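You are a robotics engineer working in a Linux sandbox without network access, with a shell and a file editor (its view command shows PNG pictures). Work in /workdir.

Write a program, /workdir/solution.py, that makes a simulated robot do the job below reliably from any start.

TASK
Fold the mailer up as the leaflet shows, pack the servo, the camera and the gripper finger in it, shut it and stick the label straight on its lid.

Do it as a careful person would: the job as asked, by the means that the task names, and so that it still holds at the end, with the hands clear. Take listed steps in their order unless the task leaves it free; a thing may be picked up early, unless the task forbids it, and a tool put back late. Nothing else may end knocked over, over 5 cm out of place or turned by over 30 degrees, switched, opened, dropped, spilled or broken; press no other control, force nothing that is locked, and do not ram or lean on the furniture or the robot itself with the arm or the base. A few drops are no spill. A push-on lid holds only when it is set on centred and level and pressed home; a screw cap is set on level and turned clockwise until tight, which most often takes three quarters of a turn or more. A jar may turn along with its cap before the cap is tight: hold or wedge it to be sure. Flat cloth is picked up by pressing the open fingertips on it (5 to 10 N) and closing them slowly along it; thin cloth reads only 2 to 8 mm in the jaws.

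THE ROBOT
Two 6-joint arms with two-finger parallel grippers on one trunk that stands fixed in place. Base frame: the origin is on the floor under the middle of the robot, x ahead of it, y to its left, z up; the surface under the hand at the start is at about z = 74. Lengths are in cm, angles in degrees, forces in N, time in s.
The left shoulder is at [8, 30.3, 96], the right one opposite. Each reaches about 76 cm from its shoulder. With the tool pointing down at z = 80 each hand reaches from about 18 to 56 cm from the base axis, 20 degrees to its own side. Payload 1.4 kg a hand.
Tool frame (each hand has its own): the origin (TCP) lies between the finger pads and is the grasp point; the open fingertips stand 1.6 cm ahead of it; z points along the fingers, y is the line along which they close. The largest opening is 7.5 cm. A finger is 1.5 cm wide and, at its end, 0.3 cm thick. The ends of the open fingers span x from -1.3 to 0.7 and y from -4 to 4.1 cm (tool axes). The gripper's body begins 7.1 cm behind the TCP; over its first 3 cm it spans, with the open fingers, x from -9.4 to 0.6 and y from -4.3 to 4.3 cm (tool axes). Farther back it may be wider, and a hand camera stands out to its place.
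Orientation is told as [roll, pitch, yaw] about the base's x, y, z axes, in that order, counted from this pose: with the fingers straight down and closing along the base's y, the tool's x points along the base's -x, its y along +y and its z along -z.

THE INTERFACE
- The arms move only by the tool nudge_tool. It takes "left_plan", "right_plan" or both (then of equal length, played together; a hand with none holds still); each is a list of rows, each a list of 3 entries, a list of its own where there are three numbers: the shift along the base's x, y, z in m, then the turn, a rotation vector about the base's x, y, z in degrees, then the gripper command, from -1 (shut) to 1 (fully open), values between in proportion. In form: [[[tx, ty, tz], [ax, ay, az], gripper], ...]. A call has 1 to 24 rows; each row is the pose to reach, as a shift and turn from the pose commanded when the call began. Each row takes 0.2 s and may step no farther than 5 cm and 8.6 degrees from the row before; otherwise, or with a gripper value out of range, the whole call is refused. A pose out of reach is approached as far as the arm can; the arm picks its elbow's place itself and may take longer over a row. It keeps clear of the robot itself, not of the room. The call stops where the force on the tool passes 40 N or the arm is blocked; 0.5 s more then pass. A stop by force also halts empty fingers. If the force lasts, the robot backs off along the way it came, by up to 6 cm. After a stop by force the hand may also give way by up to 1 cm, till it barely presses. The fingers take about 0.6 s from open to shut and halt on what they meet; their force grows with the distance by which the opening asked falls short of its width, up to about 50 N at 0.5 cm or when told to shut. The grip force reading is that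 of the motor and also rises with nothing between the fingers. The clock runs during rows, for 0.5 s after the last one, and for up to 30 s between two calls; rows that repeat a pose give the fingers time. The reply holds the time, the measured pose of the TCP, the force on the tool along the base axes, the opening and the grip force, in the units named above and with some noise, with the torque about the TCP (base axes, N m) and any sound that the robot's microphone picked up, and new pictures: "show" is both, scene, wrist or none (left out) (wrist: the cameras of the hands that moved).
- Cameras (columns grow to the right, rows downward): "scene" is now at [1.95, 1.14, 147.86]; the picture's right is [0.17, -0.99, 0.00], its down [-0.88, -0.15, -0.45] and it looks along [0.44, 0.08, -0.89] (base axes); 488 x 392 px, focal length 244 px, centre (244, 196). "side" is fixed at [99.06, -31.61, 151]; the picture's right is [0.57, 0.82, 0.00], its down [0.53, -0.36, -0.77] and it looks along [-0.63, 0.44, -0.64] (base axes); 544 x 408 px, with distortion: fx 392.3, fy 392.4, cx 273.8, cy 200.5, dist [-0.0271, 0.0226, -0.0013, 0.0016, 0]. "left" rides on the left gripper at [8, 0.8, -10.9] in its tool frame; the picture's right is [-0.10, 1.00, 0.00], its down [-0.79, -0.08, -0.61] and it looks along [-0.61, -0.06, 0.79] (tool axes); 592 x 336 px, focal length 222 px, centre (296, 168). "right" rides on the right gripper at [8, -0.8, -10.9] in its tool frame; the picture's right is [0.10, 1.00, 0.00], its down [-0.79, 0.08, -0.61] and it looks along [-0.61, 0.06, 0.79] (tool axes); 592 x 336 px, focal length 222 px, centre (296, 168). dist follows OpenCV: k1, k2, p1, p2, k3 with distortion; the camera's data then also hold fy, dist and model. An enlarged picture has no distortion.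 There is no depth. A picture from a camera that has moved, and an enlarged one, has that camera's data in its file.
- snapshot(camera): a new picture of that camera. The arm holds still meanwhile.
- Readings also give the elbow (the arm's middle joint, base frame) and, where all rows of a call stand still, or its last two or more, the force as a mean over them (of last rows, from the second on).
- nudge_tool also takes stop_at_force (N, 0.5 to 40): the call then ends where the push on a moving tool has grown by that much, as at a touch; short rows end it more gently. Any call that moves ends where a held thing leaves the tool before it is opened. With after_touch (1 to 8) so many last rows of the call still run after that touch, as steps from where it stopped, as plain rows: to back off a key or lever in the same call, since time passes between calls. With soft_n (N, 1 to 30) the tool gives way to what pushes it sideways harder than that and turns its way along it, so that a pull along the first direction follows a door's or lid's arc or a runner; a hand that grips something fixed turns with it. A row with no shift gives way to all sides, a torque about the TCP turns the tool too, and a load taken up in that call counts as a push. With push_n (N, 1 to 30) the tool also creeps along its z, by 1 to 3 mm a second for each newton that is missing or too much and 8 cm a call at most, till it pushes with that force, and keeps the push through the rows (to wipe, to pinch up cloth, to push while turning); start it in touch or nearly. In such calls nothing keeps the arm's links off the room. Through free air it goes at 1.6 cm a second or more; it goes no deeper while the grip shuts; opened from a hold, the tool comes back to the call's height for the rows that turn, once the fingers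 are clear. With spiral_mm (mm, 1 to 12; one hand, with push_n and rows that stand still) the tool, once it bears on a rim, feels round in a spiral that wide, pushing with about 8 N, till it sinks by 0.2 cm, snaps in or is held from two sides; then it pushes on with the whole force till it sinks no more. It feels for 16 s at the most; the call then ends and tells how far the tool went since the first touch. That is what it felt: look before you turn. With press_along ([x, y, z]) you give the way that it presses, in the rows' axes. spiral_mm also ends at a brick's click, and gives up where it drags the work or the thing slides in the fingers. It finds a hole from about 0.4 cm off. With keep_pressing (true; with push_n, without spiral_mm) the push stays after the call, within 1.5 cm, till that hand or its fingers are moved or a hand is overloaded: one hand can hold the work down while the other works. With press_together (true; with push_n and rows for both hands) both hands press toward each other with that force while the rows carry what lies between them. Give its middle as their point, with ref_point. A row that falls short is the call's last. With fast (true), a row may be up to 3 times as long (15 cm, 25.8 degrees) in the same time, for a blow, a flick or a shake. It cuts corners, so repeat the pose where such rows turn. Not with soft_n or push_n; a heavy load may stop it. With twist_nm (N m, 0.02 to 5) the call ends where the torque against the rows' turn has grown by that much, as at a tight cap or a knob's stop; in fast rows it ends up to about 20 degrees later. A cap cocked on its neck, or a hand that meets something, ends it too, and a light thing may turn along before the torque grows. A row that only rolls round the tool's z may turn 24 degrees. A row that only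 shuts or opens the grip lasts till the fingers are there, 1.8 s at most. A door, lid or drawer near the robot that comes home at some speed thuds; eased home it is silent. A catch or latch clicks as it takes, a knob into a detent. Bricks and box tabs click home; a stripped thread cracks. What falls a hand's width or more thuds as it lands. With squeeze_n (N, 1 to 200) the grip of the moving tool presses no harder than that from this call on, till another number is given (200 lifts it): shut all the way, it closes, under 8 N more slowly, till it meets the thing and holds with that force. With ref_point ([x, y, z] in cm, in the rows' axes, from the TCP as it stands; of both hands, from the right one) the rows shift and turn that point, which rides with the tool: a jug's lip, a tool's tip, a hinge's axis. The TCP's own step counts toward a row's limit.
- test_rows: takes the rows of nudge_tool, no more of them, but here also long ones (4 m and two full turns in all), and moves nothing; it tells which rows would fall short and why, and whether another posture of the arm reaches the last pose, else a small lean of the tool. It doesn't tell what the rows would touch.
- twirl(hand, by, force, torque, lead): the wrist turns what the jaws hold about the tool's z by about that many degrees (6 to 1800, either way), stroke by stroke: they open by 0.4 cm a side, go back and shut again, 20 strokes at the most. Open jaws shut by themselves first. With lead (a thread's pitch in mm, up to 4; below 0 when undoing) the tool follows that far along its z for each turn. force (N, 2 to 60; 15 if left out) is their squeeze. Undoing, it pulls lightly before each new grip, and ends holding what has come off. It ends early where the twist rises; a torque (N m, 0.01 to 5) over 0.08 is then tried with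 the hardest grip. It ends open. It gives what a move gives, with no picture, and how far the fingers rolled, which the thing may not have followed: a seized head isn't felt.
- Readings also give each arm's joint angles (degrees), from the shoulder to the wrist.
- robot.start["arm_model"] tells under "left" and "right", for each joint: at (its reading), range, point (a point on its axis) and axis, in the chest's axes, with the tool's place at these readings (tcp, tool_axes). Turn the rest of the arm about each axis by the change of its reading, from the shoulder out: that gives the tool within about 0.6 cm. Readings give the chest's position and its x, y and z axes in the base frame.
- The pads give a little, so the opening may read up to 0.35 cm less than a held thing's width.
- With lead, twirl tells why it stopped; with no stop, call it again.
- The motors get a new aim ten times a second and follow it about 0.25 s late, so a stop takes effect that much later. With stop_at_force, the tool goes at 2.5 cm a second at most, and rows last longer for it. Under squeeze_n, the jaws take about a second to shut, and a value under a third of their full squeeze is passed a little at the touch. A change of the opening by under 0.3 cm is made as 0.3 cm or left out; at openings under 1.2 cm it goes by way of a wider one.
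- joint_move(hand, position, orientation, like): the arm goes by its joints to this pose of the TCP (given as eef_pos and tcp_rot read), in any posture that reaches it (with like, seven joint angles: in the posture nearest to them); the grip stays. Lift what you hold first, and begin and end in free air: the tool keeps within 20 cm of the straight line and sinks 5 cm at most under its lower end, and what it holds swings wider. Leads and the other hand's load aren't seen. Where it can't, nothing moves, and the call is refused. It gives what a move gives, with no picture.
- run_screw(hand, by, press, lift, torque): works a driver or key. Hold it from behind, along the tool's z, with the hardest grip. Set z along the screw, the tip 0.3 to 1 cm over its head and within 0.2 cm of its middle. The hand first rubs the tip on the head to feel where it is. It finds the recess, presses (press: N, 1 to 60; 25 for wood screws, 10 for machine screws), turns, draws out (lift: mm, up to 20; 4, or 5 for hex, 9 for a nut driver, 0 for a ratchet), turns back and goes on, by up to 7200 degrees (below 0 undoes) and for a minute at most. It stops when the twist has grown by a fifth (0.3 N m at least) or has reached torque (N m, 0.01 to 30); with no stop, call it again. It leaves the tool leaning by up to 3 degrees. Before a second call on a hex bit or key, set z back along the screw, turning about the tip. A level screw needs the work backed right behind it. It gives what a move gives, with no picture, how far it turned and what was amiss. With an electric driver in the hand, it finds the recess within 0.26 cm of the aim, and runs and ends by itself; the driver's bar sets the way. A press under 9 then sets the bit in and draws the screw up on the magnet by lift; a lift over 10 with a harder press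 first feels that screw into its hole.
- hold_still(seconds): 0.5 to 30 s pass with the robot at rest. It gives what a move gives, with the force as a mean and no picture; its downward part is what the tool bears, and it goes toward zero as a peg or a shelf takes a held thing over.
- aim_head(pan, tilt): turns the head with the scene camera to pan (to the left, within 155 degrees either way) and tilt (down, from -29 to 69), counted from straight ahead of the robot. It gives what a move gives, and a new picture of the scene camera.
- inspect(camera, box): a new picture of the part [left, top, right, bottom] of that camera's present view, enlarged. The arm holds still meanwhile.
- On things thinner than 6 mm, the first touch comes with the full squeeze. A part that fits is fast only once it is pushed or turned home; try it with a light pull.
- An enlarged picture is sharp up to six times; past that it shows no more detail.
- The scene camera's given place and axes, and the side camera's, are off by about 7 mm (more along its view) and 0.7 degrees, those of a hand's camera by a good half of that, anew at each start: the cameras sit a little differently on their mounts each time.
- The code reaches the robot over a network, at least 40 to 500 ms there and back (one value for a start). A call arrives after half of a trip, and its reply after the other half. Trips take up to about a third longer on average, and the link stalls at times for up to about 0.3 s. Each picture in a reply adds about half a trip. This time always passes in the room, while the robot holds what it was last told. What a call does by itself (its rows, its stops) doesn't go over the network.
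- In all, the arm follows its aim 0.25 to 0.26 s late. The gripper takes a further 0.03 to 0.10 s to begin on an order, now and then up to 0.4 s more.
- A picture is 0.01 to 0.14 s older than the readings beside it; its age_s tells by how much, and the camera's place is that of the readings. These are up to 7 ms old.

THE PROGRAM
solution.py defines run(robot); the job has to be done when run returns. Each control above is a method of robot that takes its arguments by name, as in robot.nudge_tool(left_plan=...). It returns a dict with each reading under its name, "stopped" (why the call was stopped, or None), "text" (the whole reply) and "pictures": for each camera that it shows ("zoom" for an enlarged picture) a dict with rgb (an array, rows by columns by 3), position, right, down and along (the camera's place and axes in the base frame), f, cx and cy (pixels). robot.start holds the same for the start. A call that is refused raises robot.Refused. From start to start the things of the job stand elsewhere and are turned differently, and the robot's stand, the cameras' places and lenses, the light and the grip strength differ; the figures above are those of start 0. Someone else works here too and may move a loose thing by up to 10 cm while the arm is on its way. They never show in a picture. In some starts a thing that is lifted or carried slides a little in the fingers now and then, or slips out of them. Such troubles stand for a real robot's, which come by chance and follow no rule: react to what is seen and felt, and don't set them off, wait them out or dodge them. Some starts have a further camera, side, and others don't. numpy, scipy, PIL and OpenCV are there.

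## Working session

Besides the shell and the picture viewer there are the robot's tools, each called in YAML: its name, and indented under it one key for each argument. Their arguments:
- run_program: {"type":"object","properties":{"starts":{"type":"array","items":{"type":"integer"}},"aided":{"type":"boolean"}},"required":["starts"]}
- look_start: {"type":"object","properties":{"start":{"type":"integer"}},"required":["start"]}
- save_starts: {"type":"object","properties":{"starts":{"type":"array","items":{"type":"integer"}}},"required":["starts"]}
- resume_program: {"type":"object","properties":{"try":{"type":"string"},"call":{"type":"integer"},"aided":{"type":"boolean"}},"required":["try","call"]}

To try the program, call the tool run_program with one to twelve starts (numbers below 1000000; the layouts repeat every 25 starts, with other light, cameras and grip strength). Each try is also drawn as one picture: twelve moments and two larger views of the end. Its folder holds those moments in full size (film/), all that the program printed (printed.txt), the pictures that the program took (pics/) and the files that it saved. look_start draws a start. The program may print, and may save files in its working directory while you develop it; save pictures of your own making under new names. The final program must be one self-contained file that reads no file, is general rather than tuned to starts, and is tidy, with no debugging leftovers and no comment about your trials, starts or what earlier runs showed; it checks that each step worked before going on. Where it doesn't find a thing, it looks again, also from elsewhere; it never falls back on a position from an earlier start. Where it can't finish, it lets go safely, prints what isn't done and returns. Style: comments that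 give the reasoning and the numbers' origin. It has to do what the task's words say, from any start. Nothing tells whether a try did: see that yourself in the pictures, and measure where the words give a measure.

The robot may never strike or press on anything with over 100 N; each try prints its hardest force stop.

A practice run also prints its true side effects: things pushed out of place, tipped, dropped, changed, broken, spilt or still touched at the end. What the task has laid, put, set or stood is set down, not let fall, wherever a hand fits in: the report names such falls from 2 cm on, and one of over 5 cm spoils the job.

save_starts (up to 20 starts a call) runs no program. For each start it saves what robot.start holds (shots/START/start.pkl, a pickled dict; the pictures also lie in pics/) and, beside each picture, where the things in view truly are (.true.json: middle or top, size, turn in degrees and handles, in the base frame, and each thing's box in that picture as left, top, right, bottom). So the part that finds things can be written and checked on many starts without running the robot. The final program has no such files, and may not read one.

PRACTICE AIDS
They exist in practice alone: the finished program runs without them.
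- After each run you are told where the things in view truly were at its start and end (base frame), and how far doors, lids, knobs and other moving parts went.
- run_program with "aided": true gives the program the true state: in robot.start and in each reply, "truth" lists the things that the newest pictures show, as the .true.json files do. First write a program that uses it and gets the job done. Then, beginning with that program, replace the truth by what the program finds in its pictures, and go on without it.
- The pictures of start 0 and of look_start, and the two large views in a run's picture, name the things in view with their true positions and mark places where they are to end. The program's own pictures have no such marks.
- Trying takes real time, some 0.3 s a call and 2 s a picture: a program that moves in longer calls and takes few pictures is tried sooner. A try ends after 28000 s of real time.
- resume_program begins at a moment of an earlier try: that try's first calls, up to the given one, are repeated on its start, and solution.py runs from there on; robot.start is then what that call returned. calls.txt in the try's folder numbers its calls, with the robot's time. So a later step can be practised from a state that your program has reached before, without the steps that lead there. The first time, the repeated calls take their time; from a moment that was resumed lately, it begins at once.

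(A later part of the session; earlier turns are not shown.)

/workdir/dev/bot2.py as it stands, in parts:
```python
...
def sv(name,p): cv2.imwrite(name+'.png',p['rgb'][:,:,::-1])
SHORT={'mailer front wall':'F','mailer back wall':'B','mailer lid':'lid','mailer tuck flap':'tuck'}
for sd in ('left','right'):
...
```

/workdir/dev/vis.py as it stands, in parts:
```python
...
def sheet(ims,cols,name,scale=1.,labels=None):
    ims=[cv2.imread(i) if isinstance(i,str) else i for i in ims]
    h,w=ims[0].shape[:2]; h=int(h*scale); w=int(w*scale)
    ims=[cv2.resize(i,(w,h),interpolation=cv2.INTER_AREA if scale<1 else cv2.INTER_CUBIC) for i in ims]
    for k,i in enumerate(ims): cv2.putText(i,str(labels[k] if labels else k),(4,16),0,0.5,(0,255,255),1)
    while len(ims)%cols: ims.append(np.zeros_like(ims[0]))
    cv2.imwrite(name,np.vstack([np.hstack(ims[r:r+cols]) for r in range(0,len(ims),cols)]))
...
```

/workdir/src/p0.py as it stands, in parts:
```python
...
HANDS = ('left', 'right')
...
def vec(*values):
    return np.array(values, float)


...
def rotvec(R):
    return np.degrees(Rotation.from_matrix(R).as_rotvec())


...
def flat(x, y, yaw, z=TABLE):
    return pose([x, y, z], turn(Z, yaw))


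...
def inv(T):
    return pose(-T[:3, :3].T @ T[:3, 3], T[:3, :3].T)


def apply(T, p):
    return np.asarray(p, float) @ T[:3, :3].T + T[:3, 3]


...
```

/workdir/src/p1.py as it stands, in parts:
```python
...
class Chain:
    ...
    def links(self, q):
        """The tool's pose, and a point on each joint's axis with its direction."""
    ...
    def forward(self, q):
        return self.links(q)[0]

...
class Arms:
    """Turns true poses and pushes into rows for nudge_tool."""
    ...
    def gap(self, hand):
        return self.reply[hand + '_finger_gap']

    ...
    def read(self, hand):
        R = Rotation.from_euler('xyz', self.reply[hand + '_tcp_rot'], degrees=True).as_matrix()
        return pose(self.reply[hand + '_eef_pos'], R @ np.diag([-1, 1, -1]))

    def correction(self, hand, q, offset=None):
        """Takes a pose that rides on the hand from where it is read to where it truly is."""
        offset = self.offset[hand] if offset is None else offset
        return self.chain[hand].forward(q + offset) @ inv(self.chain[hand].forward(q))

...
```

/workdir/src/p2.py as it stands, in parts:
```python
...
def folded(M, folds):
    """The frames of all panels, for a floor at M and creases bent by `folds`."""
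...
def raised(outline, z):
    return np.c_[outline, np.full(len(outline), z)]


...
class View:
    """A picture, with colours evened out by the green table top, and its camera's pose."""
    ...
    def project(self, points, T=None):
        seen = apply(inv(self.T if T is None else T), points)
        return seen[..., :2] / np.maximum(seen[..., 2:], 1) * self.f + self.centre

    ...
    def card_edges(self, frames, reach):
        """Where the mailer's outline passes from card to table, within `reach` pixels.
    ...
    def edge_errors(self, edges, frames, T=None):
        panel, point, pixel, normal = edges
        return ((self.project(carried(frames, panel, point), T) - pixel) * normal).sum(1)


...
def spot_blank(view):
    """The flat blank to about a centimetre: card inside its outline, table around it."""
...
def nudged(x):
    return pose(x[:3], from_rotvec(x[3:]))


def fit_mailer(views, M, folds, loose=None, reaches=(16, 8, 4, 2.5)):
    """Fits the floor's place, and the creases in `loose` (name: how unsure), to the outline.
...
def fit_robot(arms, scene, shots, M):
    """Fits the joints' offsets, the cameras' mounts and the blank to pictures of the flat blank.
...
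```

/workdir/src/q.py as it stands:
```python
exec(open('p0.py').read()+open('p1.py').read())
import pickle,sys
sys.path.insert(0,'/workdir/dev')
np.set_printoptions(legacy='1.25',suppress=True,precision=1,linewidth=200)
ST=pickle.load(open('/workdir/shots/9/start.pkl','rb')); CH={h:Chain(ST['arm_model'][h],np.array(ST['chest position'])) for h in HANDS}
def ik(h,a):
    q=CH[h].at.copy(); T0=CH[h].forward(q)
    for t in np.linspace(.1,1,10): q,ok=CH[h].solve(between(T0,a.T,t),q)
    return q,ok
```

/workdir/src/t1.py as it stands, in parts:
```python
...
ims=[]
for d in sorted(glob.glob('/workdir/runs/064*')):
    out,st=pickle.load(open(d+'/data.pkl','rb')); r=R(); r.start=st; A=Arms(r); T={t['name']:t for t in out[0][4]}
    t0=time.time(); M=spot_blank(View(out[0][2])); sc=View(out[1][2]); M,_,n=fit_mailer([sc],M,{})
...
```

View /workdir/dev/t.png

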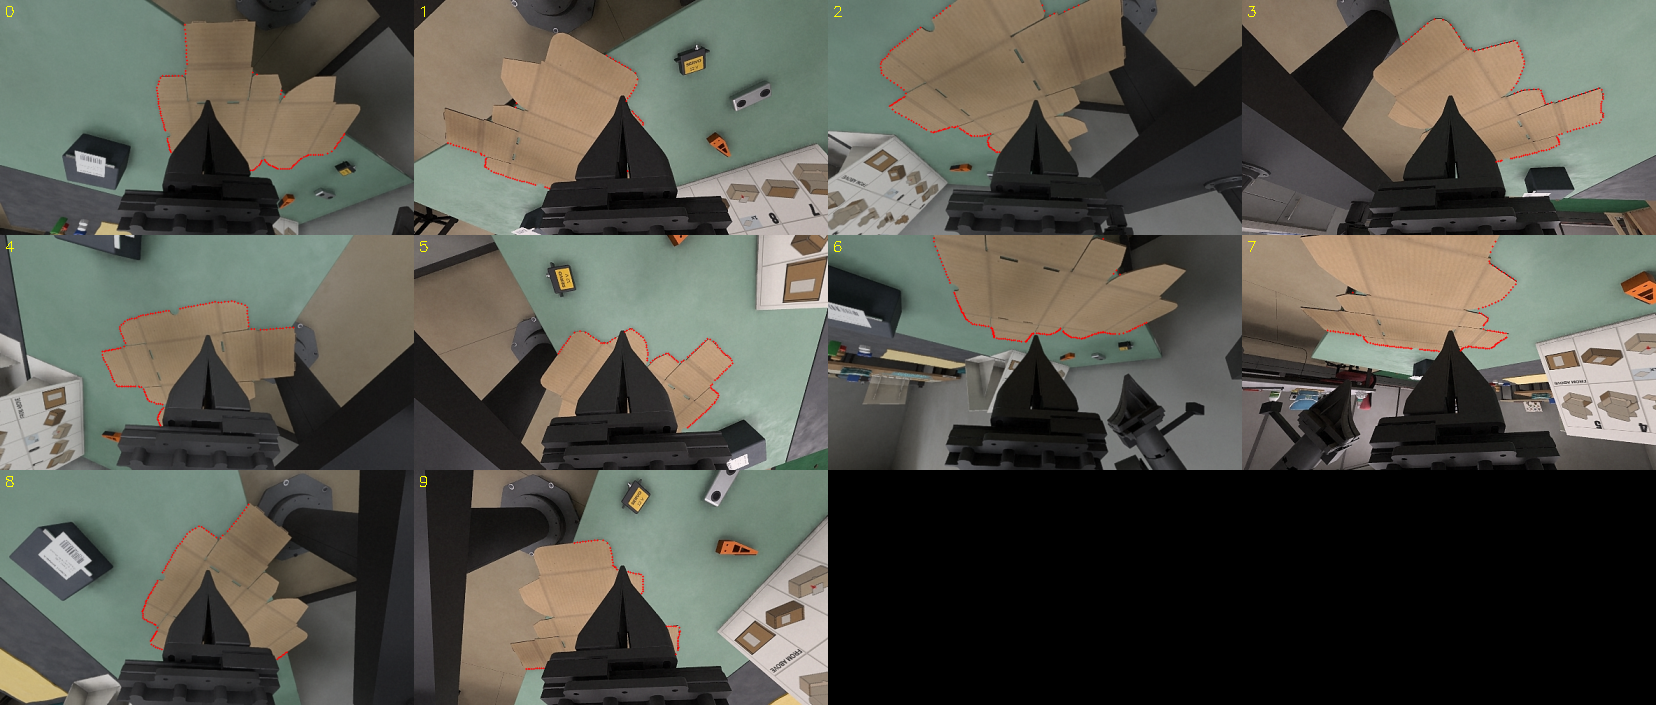

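```bash
cd /workdir/src; cat > t2.py <<'E'
exec(open('q.py').read()+open('p2.py').read()); from lay import truth
import glob,time
np.set_printoptions(precision=2)
class R: pass
def trueM(T):
    c=np.array(T['mailer']['centre']); yaw=T['mailer']['yaw']; P=[];Q=[]
    loc={'left outer wall':(-13.24,0),'right outer wall':(13.24,0),'left inner wall':(-20.66,0),'right inner wall':(20.66,0),'left wall top':(-16.98,0),'right wall top':(16.98,0),'lid':(0,18.92),'tuck flap':(0,27.97),'front wall':(0,-9.56),'back wall':(0,9.55)}
    for k,p in loc.items():
        if 'mailer '+k in T: P.append(p);Q.append(T['mailer '+k]['centre'][:2])
    P=np.array(P+[(0,0)]);Q=np.array(Q+[c[:2]])
    x=least_squares(lambda x:(apply(flat(*x),raised(P,0))[:,:2]-Q).ravel(),[c[0],c[1],yaw]).x
    return flat(*x)
def grav(ch,q):
    T,p,a=ch.links(q)
    coms=[(p[1]+p[2])/2,(p[2]+p[3])/2,p[3],p[4],apply(T,[-4.4,0,-9])]; m=[1.3,1.0,0.45,0.4,0.75]; tau=np.zeros(6)
    for c,mm,j in zip(coms,m,[1,2,3,4,5]):
        for i in range(j+1): tau[i]+=a[i]@np.cross((c-p[i])/100,[0,0,-9.81*mm])
    return tau
D=[]
for d in sorted(glob.glob('/workdir/runs/064*')):
    out,st=pickle.load(open(d+'/data.pkl','rb')); r=R(); r.start=st; A=Arms(r); T={t['name']:t for o in out for t in o[4]}
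    M=spot_blank(View(out[0][2])); sc=View(out[1][2]); M,_,n=fit_mailer([sc],M,{})
    shots=[(k,q[k][1],View(p)) for tag,k,p,q,_ in out if tag=='cal']; reads=[q[k][0] for tag,k,p,q,_ in out if tag=='cal']
    off,mount,M,cnt=fit_robot(A,sc,shots,M); Mt=trueM(T); F=folded(Mt,{})
    for (h,q,v),rd in zip(shots,reads):
        v.T=Mt@inv(M)@A.correction(h,q,off[h])@v.given@mount[h]; T0=v.T
        for reach in (4,3):
            e=v.card_edges(F,reach); s=least_squares(lambda x:v.edge_errors(e,F,T0@nudged(x)),np.zeros(6),loss='cauchy',f_scale=0.5); v.T=T0@nudged(s.x)
        D.append((d[-2:],h,A.chain[h],q,v.given,v.T,rd,e,v,F))
        Tt=v.T@inv(v.given)@rd
        print(d[-2:],h[0],q.round(0),'fk-read',(A.chain[h].forward(q)-rd)[:3,3],'tcp err',(Tt-rd)[:3,3],rotvec(Tt[:3,:3]@rd[:3,:3].T),len(e[0]),round(np.median(np.abs(s.fun)),2))
for mode in ('offs','offs+base','offs+grav','offs+base+grav','offs+links'):
  for key in sorted({d[:2] for d in D}):
    G=[d for d in D if d[:2]==key]; ch=G[0][2]; taus=[grav(ch,d[3]) for d in G]
    def f(x):
        r=[]
        for d,t in zip(G,taus):
            dq=x[:6]+(x[18:24]*t if 'grav' in mode else 0); C=ch.forward(d[3]+dq)@inv(ch.forward(d[3]))@d[4]@nudged(x[6:12])
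            if 'base' in mode: C=nudged(x[12:18])@C
            r.append(d[8].edge_errors(d[7],d[9],C))
        return np.r_[np.concatenate(r),x[:6]/2,x[6:12]/.4,x[12:18]/.5,x[18:]/vec(1,.3,.3,1,1,1)]
    if mode=='offs+links': continue
    s=least_squares(f,np.zeros(24),loss='soft_l1',f_scale=.7)
    print(mode,key,round(s.cost),s.x[:6],s.x[6:12],s.x[12:18] if 'base' in mode else '',s.x[18:] if 'grav' in mode else '')
E
python3 t2.py
```

```text
13 r [ 22.  15. 102.  62.  90.  -4.] fk-read [-0.06 -0.02 -0.  ] tcp err [-0.41 -0.41  0.21] [ 1.02  2.91 -4.  ] 178 0.13
13 l [ 21.  15. 103.  62.  90.  -4.] fk-read [-0.03  0.04  0.01] tcp err [-0.14 -0.08 -0.6 ] [-1.71 -0.8   2.9 ] 165 0.16
13 r [ 20.  19. 103.  53.  77. -70.] fk-read [-0.01 -0.04  0.05] tcp err [-0.4  -0.76 -0.02] [ 0.92  3.74 -3.4 ] 160 0.1
13 l [ 20.  19. 103.  53.  77. -70.] fk-read [-0.    0.01  0.  ] tcp err [-0.4  -0.02 -0.43] [-1.41 -0.21  2.74] 185 0.18
13 r [ 23.  18.  96.  56. 103. -82.] fk-read [ 0.   -0.    0.02] tcp err [-0.32 -0.89 -0.52] [ 1.88  3.05 -3.34] 162 0.11
13 l [ 22.  18.  96.  55. 103. -83.] fk-read [ 0.   -0.05  0.04] tcp err [-0.35  0.38 -0.72] [-2.46 -0.82  2.81] 158 0.17
13 r [ 21.  -5. 134.  17.  76. -16.] fk-read [ 0.   -0.02  0.02] tcp err [-0.52 -0.62 -0.52] [ 1.66  4.23 -1.84] 186 0.1
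13 l [ 21.  -5. 134.  16.  76. -16.] fk-read [ 0.   -0.04 -0.01] tcp err [-0.24 -0.   -0.16] [-2.17  0.15  1.64] 183 0.15
13 r [ 21.  24.  82.  77.  97. -39.] fk-read [-0.01 -0.07  0.01] tcp err [-0.42 -0.57  0.01] [ 1.28  2.37 -4.16] 160 0.11
13 l [ 21.  24.  82.  77.  98. -39.] fk-read [-0.03 -0.03 -0.  ] tcp err [-0.3   0.06 -0.69] [-1.87 -1.17  3.1 ] 134 0.13
t2 r [ 21.  14. 103.  62.  90.  -3.] fk-read [-0.04 -0.02  0.01] tcp err [-0.18 -0.33  0.13] [-1.14 -0.22  1.02] 116 0.12
t2 l [ 22.  14. 104.  62.  90.  -3.] fk-read [-0.02 -0.   -0.  ] tcp err [ 0.58  0.15 -0.96] [1.98 2.62 2.68] 76 0.11
t2 r [ 20.  19. 103.  53.  77. -70.] fk-read [-0.01 -0.    0.02] tcp err [ 0.09 -0.37  0.04] [-1.35 -0.67  1.12] 115 0.06
t2 l [ 20.  19. 103.  53.  77. -70.] fk-read [0.02 0.01 0.02] tcp err [-0.58 -0.11 -0.66] [2.44 3.67 2.92] 130 0.2
t2 r [ 22.  17.  98.  55. 103. -83.] fk-read [-0.01  0.01 -0.04] tcp err [ 0.02 -0.24  0.22] [-1.41 -0.15  0.79] 137 0.06
t2 l [ 22.  17.  97.  55. 103. -82.] fk-read [-0.03 -0.06  0.02] tcp err [-0.49  0.35 -1.22] [1.59 2.79 3.23] 125 0.14
t2 r [ 21.  -5. 134.  16.  76. -16.] fk-read [-0.01  0.04  0.06] tcp err [-0.05 -0.55 -0.22] [-1.84 -0.39  0.48] 157 0.07
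t2 l [ 21.  -5. 134.  16.  76. -16.] fk-read [-0.01  0.02  0.  ] tcp err [ 0.24 -0.16 -0.97] [1.46 4.4  3.02] 147 0.15
t2 r [ 20.  24.  82.  77.  97. -39.] fk-read [-0.01  0.    0.01] tcp err [ 0.02 -0.26  0.31] [-1.14 -0.23  0.96] 98 0.08
t2 l [ 20.  24.  83.  76.  97. -40.] fk-read [-0.01  0.03  0.01] tcp err [ 0.02 -0.23 -0.34] [2.61 2.62 3.24] 63 0.11
t8 r [ 21.  15. 103.  62.  90.  -4.] fk-read [ 0.01  0.05 -0.01] tcp err [ 0.62 -0.19  0.31] [0.02 0.68 3.15] 139 0.14
t8 l [ 21.  15. 102.  63.  90.  -4.] fk-read [0.02 0.04 0.  ] tcp err [-0.74 -1.02  0.09] [-4.82 -3.66  2.7 ] 193 0.1
t8 r [ 20.  19. 103.  53.  77. -70.] fk-read [-0.01 -0.01 -0.02] tcp err [0.39 0.41 0.19] [-0.13  0.05  3.28] 103 0.1
t8 l [ 20.  19. 104.  53.  77. -70.] fk-read [-0.01  0.03 -0.03] tcp err [-0.81 -0.24  0.53] [-3.72 -2.96  2.12] 160 0.11
t8 r [ 23.  17.  96.  55. 103. -83.] fk-read [ 0.01  0.06 -0.03] tcp err [ 0.18  0.43 -0.04] [-0.68  1.46  3.17] 142 0.09
t8 l [ 22.  17.  96.  55. 103. -83.] fk-read [-0.02  0.01  0.01] tcp err [-1.05 -0.21  0.45] [-4.57 -3.47  2.36] 102 0.11
t8 r [ 21.  -5. 134.  16.  76. -16.] fk-read [-0.01  0.04  0.05] tcp err [ 0.38 -0.12  0.12] [-1.76 -0.62  2.35] 141 0.1
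t8 l [ 21.  -5. 134.  16.  76. -16.] fk-read [ 0.   -0.01  0.03] tcp err [-1.23 -0.47  1.23] [-4.69 -2.85  0.41] 227 0.13
t8 r [ 21.  24.  82.  76.  98. -39.] fk-read [-0.01  0.05  0.02] tcp err [0.66 0.11 0.12] [0.51 1.06 3.06] 139 0.14
t8 l [ 21.  24.  82.  77.  98. -39.] fk-read [-0.03  0.05  0.03] tcp err [-1.08 -0.56 -0.06] [-4.5  -3.64  3.28] 112 0.07
offs ('13', 'left') 60 [-0.69 -1.3   2.5  -2.47 -1.02  2.13] [ 0.04 -0.04  0.16 -0.14 -0.14 -0.22]  
offs ('13', 'right') 218 [-1.49  0.74  0.91  0.37 -1.97  2.32] [-0.28  0.35 -0.55  0.01  0.15  0.28]  
offs ('t2', 'left') 214 [-0.95  1.89  0.77  0.04  0.11  2.21] [-0.06  1.27  0.56  1.51  0.06  0.02]  
offs ('t2', 'right') 91 [-0.11 -0.37  1.76 -1.55  0.68 -1.25] [-0.13  0.55 -0.42  0.72  0.03  0.02]  
offs ('t8', 'left') 150 [ 0.14 -5.06  4.57 -4.86 -1.57  3.35] [-0.14 -0.25 -0.18 -0.12 -1.22 -0.23]  
offs ('t8', 'right') 120 [-0.25  1.64 -0.55 -0.04 -0.16 -3.28] [-0.08  0.55 -0.49 -0.6  -0.04 -0.15]  
offs+base ('13', 'left') 58 [-0.74 -1.27  2.62 -2.65 -1.09  2.06] [ 0.07 -0.1   0.17 -0.2  -0.17 -0.26] [ 0.01  0.19  0.04  0.17 -0.03  0.05] 
offs+base ('13', 'right') 54 [-0.86 -2.45  2.57  1.18 -2.3   2.81] [-0.12  0.14 -0.35 -0.13  0.15  0.25] [ 0.07 -1.48 -0.38 -0.85  0.81 -0.04] 
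offs+base ('t2', 'left') 38 [-0.49 -2.9   3.5   2.22  1.09  2.6 ] [-0.18  0.28  0.84 -0.19 -0.18 -0.14] [ 0.87  0.34 -0.11  0.6   0.8  -0.12] 
offs+base ('t2', 'right') 30 [-0.45 -2.06  3.52 -1.73  1.15 -1.57] [-0.21  0.11 -0.44  0.07  0.16  0.16] [ 0.1   0.3   0.2  -0.32  0.28  0.05] 
offs+base ('t8', 'left') 51 [-0.5  -1.24  1.2  -5.12 -2.09  2.12] [-0.07  0.16 -0.57 -0.06 -0.78 -0.55] [-1.48 -0.05 -0.32 -0.03 -0.13  0.25] 
offs+base ('t8', 'right') 43 [-0.35 -1.21  1.92 -0.22 -0.02 -3.39] [-0.06  0.49 -0.12 -0.49 -0.05 -0.12] [ 0.01  0.25  0.12 -0.09  0.52  0.01] 
offs+grav ('13', 'left') 51 [-0.87 -1.77  5.19 -2.51 -1.16  1.99] [ 0.04 -0.02  0.37  0.06 -0.17 -0.21]  [ 0.    0.   -0.47  0.46  0.69 -0.01]
offs+grav ('13', 'right') 73 [-1.22  2.5  -0.79  1.29 -1.43  2.58] [-0.25  0.06 -0.44 -0.41  0.38  0.36]  [-0.   -0.19  0.12 -0.05 -0.34 -0.01]
offs+grav ('t2', 'left') 38 [-0.53  4.62 -1.57  2.74  1.55  2.41] [-0.1   0.35  0.98 -0.21 -0.37 -0.32]  [-0.   -0.32 -0.03  0.05 -0.05 -0.  ]
offs+grav ('t2', 'right') 34 [-0.29  0.41  3.4  -0.86  0.88 -1.44] [-0.1   0.32  0.1   0.58  0.26  0.19]  [ 0.   -0.18 -0.38  0.15  1.51  0.  ]
offs+grav ('t8', 'left') 47 [-0.44 -8.24  7.81 -5.81 -2.66  2.48] [-0.27  0.03 -0.02  0.45 -0.49 -0.26]  [ 0.    0.36 -0.42  1.28  2.34  0.  ]
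offs+grav ('t8', 'right') 44 [-0.35  2.05 -0.15  0.46 -0.07 -3.5 ] [-0.14  0.46  0.03 -0.51  0.09  0.04]  [ 0.   -0.15 -0.08  0.07  0.4  -0.  ]
offs+base+grav ('13', 'left') 48 [-0.97 -0.04  4.4  -2.67 -1.27  1.85] [ 0.07 -0.1   0.38 -0.08 -0.22 -0.28] [ 0.01  0.29  0.11  0.17 -0.25  0.07] [ 0.   -0.07 -0.47  0.34  0.51 -0.  ]
offs+base+grav ('13', 'right') 41 [-0.97 -0.68  0.71  0.68 -2.49  2.73] [-0.13 -0.25  0.07 -0.25  0.13  0.26] [ 0.13 -1.79  0.34 -0.94  0.46 -0.03] [ 0.   -0.04  0.21  0.37  1.37 -0.  ]
offs+base+grav ('t2', 'left') 30 [-0.66  1.2   0.91  1.9   1.23  2.39] [-0.11  0.08  1.01 -0.34 -0.21 -0.19] [ 0.33  0.3   0.4   0.44  0.32 -0.06] [ 0.   -0.11 -0.02  0.49  0.26 -0.  ]
offs+base+grav ('t2', 'right') 20 [-0.52  1.24  2.92 -1.1   0.94 -1.73] [-0.2  -0.06 -0.07  0.07  0.24  0.18] [-0.12 -0.05  0.23 -0.3  -0.16 -0.1 ] [-0.   -0.13 -0.42  0.57  0.8   0.  ]
offs+base+grav ('t8', 'left') 36 [-0.82 -0.85  5.04 -5.31 -2.51  2.04] [-0.11  0.23 -0.38  0.16 -0.8  -0.36] [-0.55 -0.12 -0.31 -0.12 -0.76  0.22] [-0.    0.02 -0.72  0.66  0.8   0.  ]
offs+base+grav ('t8', 'right') 35 [-0.34 -0.31  0.61 -0.92 -0.02 -3.41] [-0.11  0.11  0.33 -0.51  0.01 -0.03] [ 0.08  0.14  0.95 -0.11  0.32  0.03] [-0.   -0.03  0.25  0.31  1.7  -0.  ]
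```

```bash
cd /workdir/src; cat > t3.py <<'E'
exec(open('q.py').read()+open('p2.py').read())
from vis import sheet
np.set_printoptions(precision=2)
class R: pass
def apex(view,guess):
    u,v=np.round(guess).astype(int); w=view.light[v-16:v+24,u-16:u+17]
    back=np.median(w[:5]); dark=np.percentile(w[-10:],15)
    if back<1.8*dark: return None
    n,lab=cv2.connectedComponents((w<(back+dark)/2).astype(np.uint8))
    k=np.bincount(lab[-1][lab[-1]>0],minlength=2).argmax(); rows,cols=np.nonzero(lab==k)
    top=rows.min(); 
    if top<3 or (rows<top+4).sum()>30: return None
    return vec(u-16+cols[rows<top+3].mean()+.5,v-16+top)
res={};ims=[]
for n in range(25):
    st=pickle.load(open(f'/workdir/shots/{n}/start.pkl','rb')); r=R(); r.start=st; A=Arms(r)
    for h in HANDS:
        v=View(st['pictures'][h]); g=A.gap(h)
        for s in (-1,1):
            p=v.project(apply(A.read(h),[.65,s*(g/2+.15),1.6])); a=apex(v,p)
            res.setdefault((h,s),[]).append(a-p if a is not None else [np.nan]*2)
            if n<6:
                u_,v_=np.round(p).astype(int); im=cv2.resize(st['pictures'][h]['rgb'][v_-16:v_+24,u_-16:u_+17,::-1],None,fx=4,fy=4,interpolation=cv2.INTER_NEAREST)
                if a is not None: cv2.circle(im,tuple(((a-[u_-16,v_-16])*4).astype(int).tolist()),2,(0,0,255),-1)
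                ims.append(im)
for k,v in res.items(): v=np.array(v); print(k,np.nanmean(v,0),np.nanstd(v,0),np.isnan(v[:,0]).sum())
for h in HANDS: d=np.array(res[h,1])-np.array(res[h,-1]); print(np.nanmean(d,0),np.nanstd(d,0))
sheet(ims,12,'/workdir/dev/t.png')
E
python3 t3.py
```

```text
('left', -1) [-0.32  2.41] [4.51 4.42] 0
('left', 1) [1.78 2.75] [4.06 4.69] 6
('right', -1) [-0.79  2.86] [4.39 4.31] 0
('right', 1) [0.82 2.63] [2.71 4.61] 2
[ 1.15 -0.13] [3.84 0.74]
[ 1.77 -0.59] [3.34 1.56]
```

View /workdir/dev/t.png

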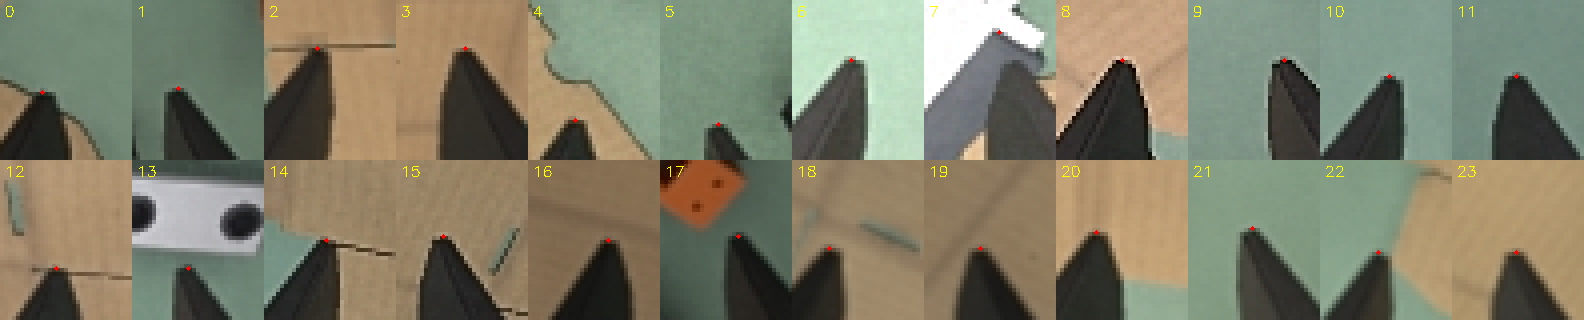

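```bash
cd /workdir; ls -la src dev | head -80; cat src/p0.py src/p1.py
```

```text
dev:
total 15692
drwxr-xr-x 2 agent agent    4096 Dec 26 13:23 .
drwxr-xr-x 8 agent agent    4096 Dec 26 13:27 ..
-rw-r--r-- 1 agent agent     871 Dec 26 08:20 a1.py
-rw-r--r-- 1 agent agent    1537 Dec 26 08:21 a2.py
-rw-r--r-- 1 agent agent    2633 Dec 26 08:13 base.py
-rw-r--r-- 1 agent agent    3327 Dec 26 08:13 bot0.py
-rw-r--r-- 1 agent agent    7147 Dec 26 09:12 bot1.py
-rw-r--r-- 1 agent agent   10089 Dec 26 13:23 bot2.py
-rw-r--r-- 1 agent agent   15970 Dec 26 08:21 cal9.pkl
-rw-r--r-- 1 agent agent    1498 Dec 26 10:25 clear.py
-rw-r--r-- 1 agent agent 4617463 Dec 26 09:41 coll.pkl
-rw-r--r-- 1 agent agent    1832 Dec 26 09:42 dry.py
-rw-r--r-- 1 agent agent     850 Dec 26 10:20 dry2.py
-rw-r--r-- 1 agent agent    2253 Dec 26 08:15 e1.py
-rw-r--r-- 1 agent agent    1370 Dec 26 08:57 e10.py
-rw-r--r-- 1 agent agent    1422 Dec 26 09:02 e11.py
-rw-r--r-- 1 agent agent    1563 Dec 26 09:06 e12.py
-rw-r--r-- 1 agent agent    1237 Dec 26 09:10 e13.py
-rw-r--r-- 1 agent agent     912 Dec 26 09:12 e14.py
-rw-r--r-- 1 agent agent    1275 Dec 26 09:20 e15.py
-rw-r--r-- 1 agent agent    1369 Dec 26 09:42 e16.py
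-rw-r--r-- 1 agent agent    1172 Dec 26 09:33 e17.py
-rw-r--r-- 1 agent agent    1602 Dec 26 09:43 e18.py
-rw-r--r-- 1 agent agent    1274 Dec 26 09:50 e19.py
-rw-r--r-- 1 agent agent    1441 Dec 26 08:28 e2.py
-rw-r--r-- 1 agent agent    1120 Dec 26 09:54 e20.py
-rw-r--r-- 1 agent agent    1145 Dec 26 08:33 e3.py
-rw-r--r-- 1 agent agent    1740 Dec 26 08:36 e4.py
-rw-r--r-- 1 agent agent    1296 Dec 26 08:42 e5.py
-rw-r--r-- 1 agent agent    1787 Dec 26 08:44 e6.py
-rw-r--r-- 1 agent agent    1437 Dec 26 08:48 e7.py
-rw-r--r-- 1 agent agent    1231 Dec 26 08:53 e8.py
-rw-r--r-- 1 agent agent    1204 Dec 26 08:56 e9.py
-rw-r--r-- 1 agent agent    3039 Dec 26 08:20 fit0.py
-rw-r--r-- 1 agent agent    1903 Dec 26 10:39 hand.py
-rw-r--r-- 1 agent agent    1030 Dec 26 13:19 i1.py
-rw-r--r-- 1 agent agent     392 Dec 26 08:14 kin.py
-rwxr-xr-x 1 agent agent     296 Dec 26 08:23 last.sh
-rw-r--r-- 1 agent agent     240 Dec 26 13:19 lay.py
-rw-r--r-- 1 agent agent 3901936 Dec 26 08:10 leaf.png
-rw-r--r-- 1 agent agent     331 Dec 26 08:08 ls_truth.py
-rwxr-xr-x 1 agent agent     121 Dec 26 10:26 mk.sh
-rw-r--r-- 1 agent agent    1632 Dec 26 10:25 model.py
-rw-r--r-- 1 agent agent    1466 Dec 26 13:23 r.py
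-rw-r--r-- 1 agent agent    1690 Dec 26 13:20 r_label.py
-rw-r--r-- 1 agent agent    2413 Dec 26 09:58 s1.py
-rw-r--r-- 1 agent agent 3411794 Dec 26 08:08 sheet_a.png
-rw-r--r-- 1 agent agent 3543385 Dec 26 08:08 sheet_b.png
-rw-r--r-- 1 agent agent   13863 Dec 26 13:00 st.py
-rw-r--r-- 1 agent agent    8429 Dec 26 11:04 st_old1.py
-rw-r--r-- 1 agent agent   13863 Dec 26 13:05 st_old2.py
-rw-r--r-- 1 agent agent  326098 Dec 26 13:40 t.png
-rw-r--r-- 1 agent agent     262 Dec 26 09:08 top.py
-rw-r--r-- 1 agent agent    1650 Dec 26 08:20 vis.py

src:
total 64
drwxr-xr-x 2 agent agent  4096 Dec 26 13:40 .
drwxr-xr-x 8 agent agent  4096 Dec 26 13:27 ..
-rw-r--r-- 1 agent agent  1897 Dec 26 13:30 collect.py
-rw-r--r-- 1 agent agent  3089 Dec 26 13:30 fake.py
-rw-r--r-- 1 agent agent  2829 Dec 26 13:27 p0.py
-rw-r--r-- 1 agent agent 10624 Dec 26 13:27 p1.py
-rw-r--r-- 1 agent agent 13382 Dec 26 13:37 p2.py
-rw-r--r-- 1 agent agent   456 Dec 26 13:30 q.py
-rw-r--r-- 1 agent agent  1258 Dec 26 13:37 t1.py
-rw-r--r-- 1 agent agent  2871 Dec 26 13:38 t2.py
-rw-r--r-- 1 agent agent  1528 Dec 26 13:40 t3.py
"""Folds a mailer, packs three spares in it, shuts it and labels its lid.

Lengths are in cm, angles in degrees and forces in N. Most poses are given in the mailer's
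frame: u to its right, v to its back (toward the lid), z up from the table.
"""
import cv2
import numpy as np
from scipy.ndimage import map_coordinates
from scipy.optimize import least_squares
from scipy.spatial.transform import Rotation

HANDS = ('left', 'right')
SIDE = {'left': -1, 'right': 1}
OTHER = {'left': 'right', 'right': 'left'}
U, V, Z = np.eye(3)
TABLE = 74.0


class Failed(Exception):
    """A step did not work."""


class Dropped(Failed):
    """What a hand carried has left its fingers."""


# ---------------------------------------------------------------- geometry

def vec(*values):
    return np.array(values, float)


def norm(v):
    return float(np.linalg.norm(v))


def unit(v):
    return np.asarray(v, float) / norm(v)


def sin(angle):
    return np.sin(np.radians(angle))


def cos(angle):
    return np.cos(np.radians(angle))


def heading(v):
    return float(np.degrees(np.arctan2(v[1], v[0])))


def wrap(angle, period=360):
    return (angle + period / 2) % period - period / 2


def from_rotvec(v):
    return cv2.Rodrigues(np.radians(np.asarray(v, float)))[0]


def rotvec(R):
    return np.degrees(Rotation.from_matrix(R).as_rotvec())


def turn(axis, angle):
    return from_rotvec(unit(axis) * angle)


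def pose(p, R=np.eye(3)):
    T = np.eye(4)
    T[:3, :3], T[:3, 3] = R, p
    return T


def flat(x, y, yaw, z=TABLE):
    return pose([x, y, z], turn(Z, yaw))


def place(T):
    """x, y and yaw of a frame that lies flat."""
    return vec(T[0, 3], T[1, 3], heading(T[:, 0]))


def inv(T):
    return pose(-T[:3, :3].T @ T[:3, 3], T[:3, :3].T)


def apply(T, p):
    return np.asarray(p, float) @ T[:3, :3].T + T[:3, 3]


def about(point, axis, angle):
    R = turn(axis, angle)
    return pose(point - R @ point, R)


def apart(A, B):
    """The distance and the angle between two poses."""
    return norm(A[:3, 3] - B[:3, 3]), norm(rotvec(A[:3, :3] @ B[:3, :3].T))


def between(A, B, share):
    return pose(A[:3, 3] + share * (B[:3, 3] - A[:3, 3]),
                from_rotvec(share * rotvec(B[:3, :3] @ A[:3, :3].T)) @ A[:3, :3])


def tool(z, x):
    """The tool's axes, given the way that the fingers point and the camera's side."""
    z = unit(z)
    x = unit(x - z * (x @ z))
    return np.c_[x, np.cross(z, x), z]


def lean(hand, out=0, near=0, roll=0):
    """Fingers down, the wrist leaning outward by `out` and toward the robot by `near`.

    At roll 0 the hand's camera is on the robot's side and the jaws close along u;
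    at roll 90 the camera is on the outer side and they close along v.
    """
    s = SIDE[hand]
    return turn(U, near) @ turn(V, s * out) @ turn(Z, s * roll) @ tool(-Z, -V)


# ---------------------------------------------------------------- arms

TIP = vec(0, 0, 1.6)    # between the fingertips, in the tool's frame
TCP = vec(0, 0, 0)
# The joints are springs with friction: their stiffness (N m/rad) and how far they trail
# a command (degrees), from how the readings follow the commands.
STIFFNESS = vec(80, 80, 80, 10, 10, 10)
TRAIL = vec(0.21, 0.65, 0.42, 0.3, 0.38, 0.36)
JOINTS = [0, 1, 3, 4, 5, 6]    # the third reading belongs to no joint


class Chain:
    """One arm's kinematics, from robot.start['arm_model']."""

    def __init__(self, model, chest):
        self.at = np.array(model['at'])[JOINTS]
        self.range = np.array(model['range'])[JOINTS]
        self.point = np.array(model['point'])[JOINTS] + chest
        self.axis = np.array([unit(model['axis'][i]) for i in JOINTS])
        u, _, vt = np.linalg.svd(np.array(model['tool_axes']).T)
        self.tool = pose(np.array(model['tcp']) + chest, u @ vt)

    def links(self, q):
        """The tool's pose, and a point on each joint's axis with its direction."""
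        T = np.eye(4)
        points, axes = np.empty((6, 3)), np.empty((6, 3))
        for i in range(6):
            points[i], axes[i] = apply(T, self.point[i]), T[:3, :3] @ self.axis[i]
            R = from_rotvec(self.axis[i] * (q[i] - self.at[i]))
            T = T @ pose(self.point[i] - R @ self.point[i], R)
        return T @ self.tool, points, axes

    def forward(self, q):
        return self.links(q)[0]

    def solve(self, T, q, rounds=40):
        """Damped least squares from q on; also tells whether T is reached (to 1 mm)."""
        q = np.array(q, float)
        for _ in range(rounds):
            now, points, axes = self.links(q)
            swing = cv2.Rodrigues(T[:3, :3] @ now[:3, :3].T)[0].ravel()
            error = np.r_[T[:3, 3] - now[:3, 3], 15 * swing]
            if norm(error) < 0.005:
                break
            J = np.c_[np.cross(axes, now[:3, 3] - points), 15 * axes].T
            step = np.degrees(np.linalg.solve(J.T @ J + 0.5 * np.eye(6), J.T @ error))
            q = np.clip(q + step * min(1, 25 / np.abs(step).max()), *self.range.T)
        return q, norm(error) < 0.1


class Aim:
    """Where a tool is truly to be, its opening, and the push that it is to give at `tip`."""

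    def __init__(self, T, gap, push=(0, 0, 0), tip=TIP):
        self.T, self.gap, self.push, self.tip = T, gap, np.array(push, float), tip

    def but(self, shift=(0, 0, 0), back=0, gap=None, push=None):
        """The same aim, shifted in the base frame or drawn back along the fingers."""
        return Aim(pose(shift - back * self.T[:3, 2]) @ self.T, self.gap if gap is None else gap,
                   self.push if push is None else push, self.tip)


def aim(frame, point, R, gap, push=(0, 0, 0), tip=TIP):
    """The aim that puts the tool's point `tip` at `point`, all given in `frame`."""
    return Aim(frame @ pose(np.array(point, float) - R @ tip, R), gap, frame[:3, :3] @ push, tip)


class Arms:
    """Turns true poses and pushes into rows for nudge_tool."""

    def __init__(self, robot):
        self.robot, self.reply = robot, robot.start
        chest = np.array(robot.start['chest position'])
        self.chain = {h: Chain(robot.start['arm_model'][h], chest) for h in HANDS}
        self.offset = {h: np.zeros(6) for h in HANDS}    # true joint angles less the readings
        self.trail = {h: np.zeros(6) for h in HANDS}     # -1 to 1: the way each joint last went
        self.bias = {h: np.zeros(3) for h in HANDS}
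        self.sent, self.aim, self.heard = {}, {}, ''
        for h in HANDS:
            self.restart(h, self.gap(h))

    def call(self, name, **arguments):
        reply = getattr(self.robot, name)(**arguments)
        if 'left_eef_pos' in reply:
            self.reply = reply
        self.heard += ''.join(t for t in reply['text'].split('\n') if t.startswith('heard'))
        return reply

    def gap(self, hand):
        return self.reply[hand + '_finger_gap']

    def force(self, hand):
        return np.array(self.reply[hand + '_ft_force'])

    def angles(self, hand):
        return np.array(self.reply[hand + '_joint angles'])[JOINTS]

    def read(self, hand):
        R = Rotation.from_euler('xyz', self.reply[hand + '_tcp_rot'], degrees=True).as_matrix()
        return pose(self.reply[hand + '_eef_pos'], R @ np.diag([-1, 1, -1]))

    def correction(self, hand, q, offset=None):
        """Takes a pose that rides on the hand from where it is read to where it truly is."""
        offset = self.offset[hand] if offset is None else offset
        return self.chain[hand].forward(q + offset) @ inv(self.chain[hand].forward(q))

    def true(self, hand):
        return self.correction(hand, self.angles(hand)) @ self.read(hand)

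    def miss(self, hand):
        """By how much the working point of the tool is off its aim."""
        wanted = self.aim[hand]
        return apply(self.true(hand), wanted.tip) - apply(wanted.T, wanted.tip)

    def restart(self, hand, gap):
        """After a stop the next rows count from where the hand stands."""
        self.sent[hand], self.aim[hand] = self.read(hand), Aim(self.true(hand), gap)

    def command(self, hand, wanted, q0, trail):
        """The pose to ask for: ahead of the aim by what the push and the friction take."""
        chain = self.chain[hand]
        q, reached = chain.solve(wanted.T, q0)
        if not reached:
            raise Failed(f'a pose is out of the {hand} hand\'s reach')
        now, points, axes = chain.links(q)
        torque = np.cross(axes, apply(wanted.T, wanted.tip) - points) @ wanted.push / 100
        trail = np.clip(trail + (q - q0) / 0.25, -1, 1)
        asked = q - self.offset[hand] + np.degrees(torque / STIFFNESS) + TRAIL * trail
        return pose(self.bias[hand]) @ chain.forward(asked) @ inv(now) @ wanted.T, q, trail

    def plan(self, paths, step, swing, ramp):
        """Rows (command, aim, trail) by hand; the hands pass their waypoints together."""
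        last, trail = dict(self.aim), dict(self.trail)
        q = {h: self.chain[h].solve(last[h].T, self.angles(h))[0] for h in paths}
        rows = {h: [] for h in paths}
        for i in range(max(map(len, paths.values()))):
            goals = {h: path[min(i, len(path) - 1)] for h, path in paths.items()}
            count = 1
            for h, goal in goals.items():
                way = max(np.divide(apart(goal.T, last[h].T), (step, swing)))
                load = norm(goal.push - last[h].push) / ramp
                count = max(count, int(np.ceil(max(load, way + load * (0.3 if way > 1 else 1)) - 1e-6)))
            for h, goal in goals.items():
                for share in np.arange(1, count + 1) / count:
                    mid = Aim(between(last[h].T, goal.T, share), goal.gap,
                              last[h].push + share * (goal.push - last[h].push), goal.tip)
                    asked, q[h], trail[h] = self.command(h, mid, q[h], trail[h])
                    rows[h].append((asked, mid, trail[h]))
                last[h] = goal
        return rows

    def shorten(self, rows):
        """Halves the rows that pass nudge_tool's limits of 5 cm and 8.6 degrees."""
        i = 0
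        while i < len(next(iter(rows.values()))):
            before = {h: r[i - 1][0] if i else self.sent[h] for h, r in rows.items()}
            if any(max(np.divide(apart(r[i][0], before[h]), (4.8, 8.4))) > 1 for h, r in rows.items()):
                for h, r in rows.items():
                    r.insert(i, (between(before[h], r[i][0], 0.5),) + r[i][1:])
            else:
                i += 1

    def row(self, hand, asked, gap):
        sent = self.sent[hand]
        return [((asked[:3, 3] - sent[:3, 3]) / 100).tolist(),
                rotvec(asked[:3, :3] @ sent[:3, :3].T).tolist(), float(np.clip(gap / 3.75 - 1, -1, 1))]

    def go(self, step=3.0, swing=7.0, ramp=2.0, hold=0, trim=0, carrying=False, options=None, **paths):
        """Moves the hands through their aims.

        step, swing and ramp bound the shift, the turn and the change of push from row to row;
        `hold` more rows stand still at the end; `trim` is the share of the present miss
        that is made up for on top of the last call's share.
        """
        paths = {h: p if isinstance(p, list) else [p] for h, p in paths.items()}
        for h in paths:
            self.bias[h] = np.clip(self.bias[h] - trim * self.miss(h), -1.5, 1.5) if trim else np.zeros(3)
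        rows = self.plan(paths, step, swing, ramp)
        rows = {h: r + [r[-1]] * hold for h, r in rows.items()}
        for _ in range(40):
            self.shorten(rows)
            plans = {h + '_plan': [self.row(h, asked, mid.gap) for asked, mid, _ in r[:24]]
                     for h, r in rows.items()}
            reply = self.call('nudge_tool', **plans, **(options or {}))
            stop = reply['stopped'] or ('out of reach' if 'out of reach' in reply['text'] else '')
            if 'held thing left' in stop and not carrying:
                # Card that slides from between the fingers ends a call too: go on from that row.
                rows = {h: r[int(stop.split('row ')[1].split()[0]) - 1:] for h, r in rows.items()}
                count = len(next(iter(rows.values())))
                for h in HANDS:
                    rows.setdefault(h, [(self.sent[h], self.aim[h], self.trail[h])] * count)
                    self.sent[h] = self.read(h)
                continue
            if stop:
                for h in rows if 'out of reach' in stop else HANDS:
                    self.restart(h, self.aim[h].gap)
                raise (Dropped if 'held thing left' in stop else Failed)(f'a move ended early: {stop}')
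            for h, r in rows.items():
                self.sent[h], self.aim[h], self.trail[h] = r[:24][-1]
            rows = {h: r[24:] for h, r in rows.items()}
            if not any(rows.values()):
                return reply
        raise Failed('a move was stopped again and again')

    def by_joints(self, hand, goal, like=None):
        """Waypoints that turn all joints evenly, which passes the wrist's straight pose well."""
        chain = self.chain[hand]
        q0 = chain.solve(self.aim[hand].T, self.angles(hand))[0]
        q1, reached = chain.solve(goal.T, q0 if like is None else like, 100)
        if not reached:
            raise Failed(f'a pose is out of the {hand} hand\'s reach')
        count = int(np.abs(q1 - q0).max() / 6) + 1
        return [Aim(chain.forward(q0 + (q1 - q0) * i / count), goal.gap, tip=goal.tip)
                for i in range(1, count)] + [goal]
```

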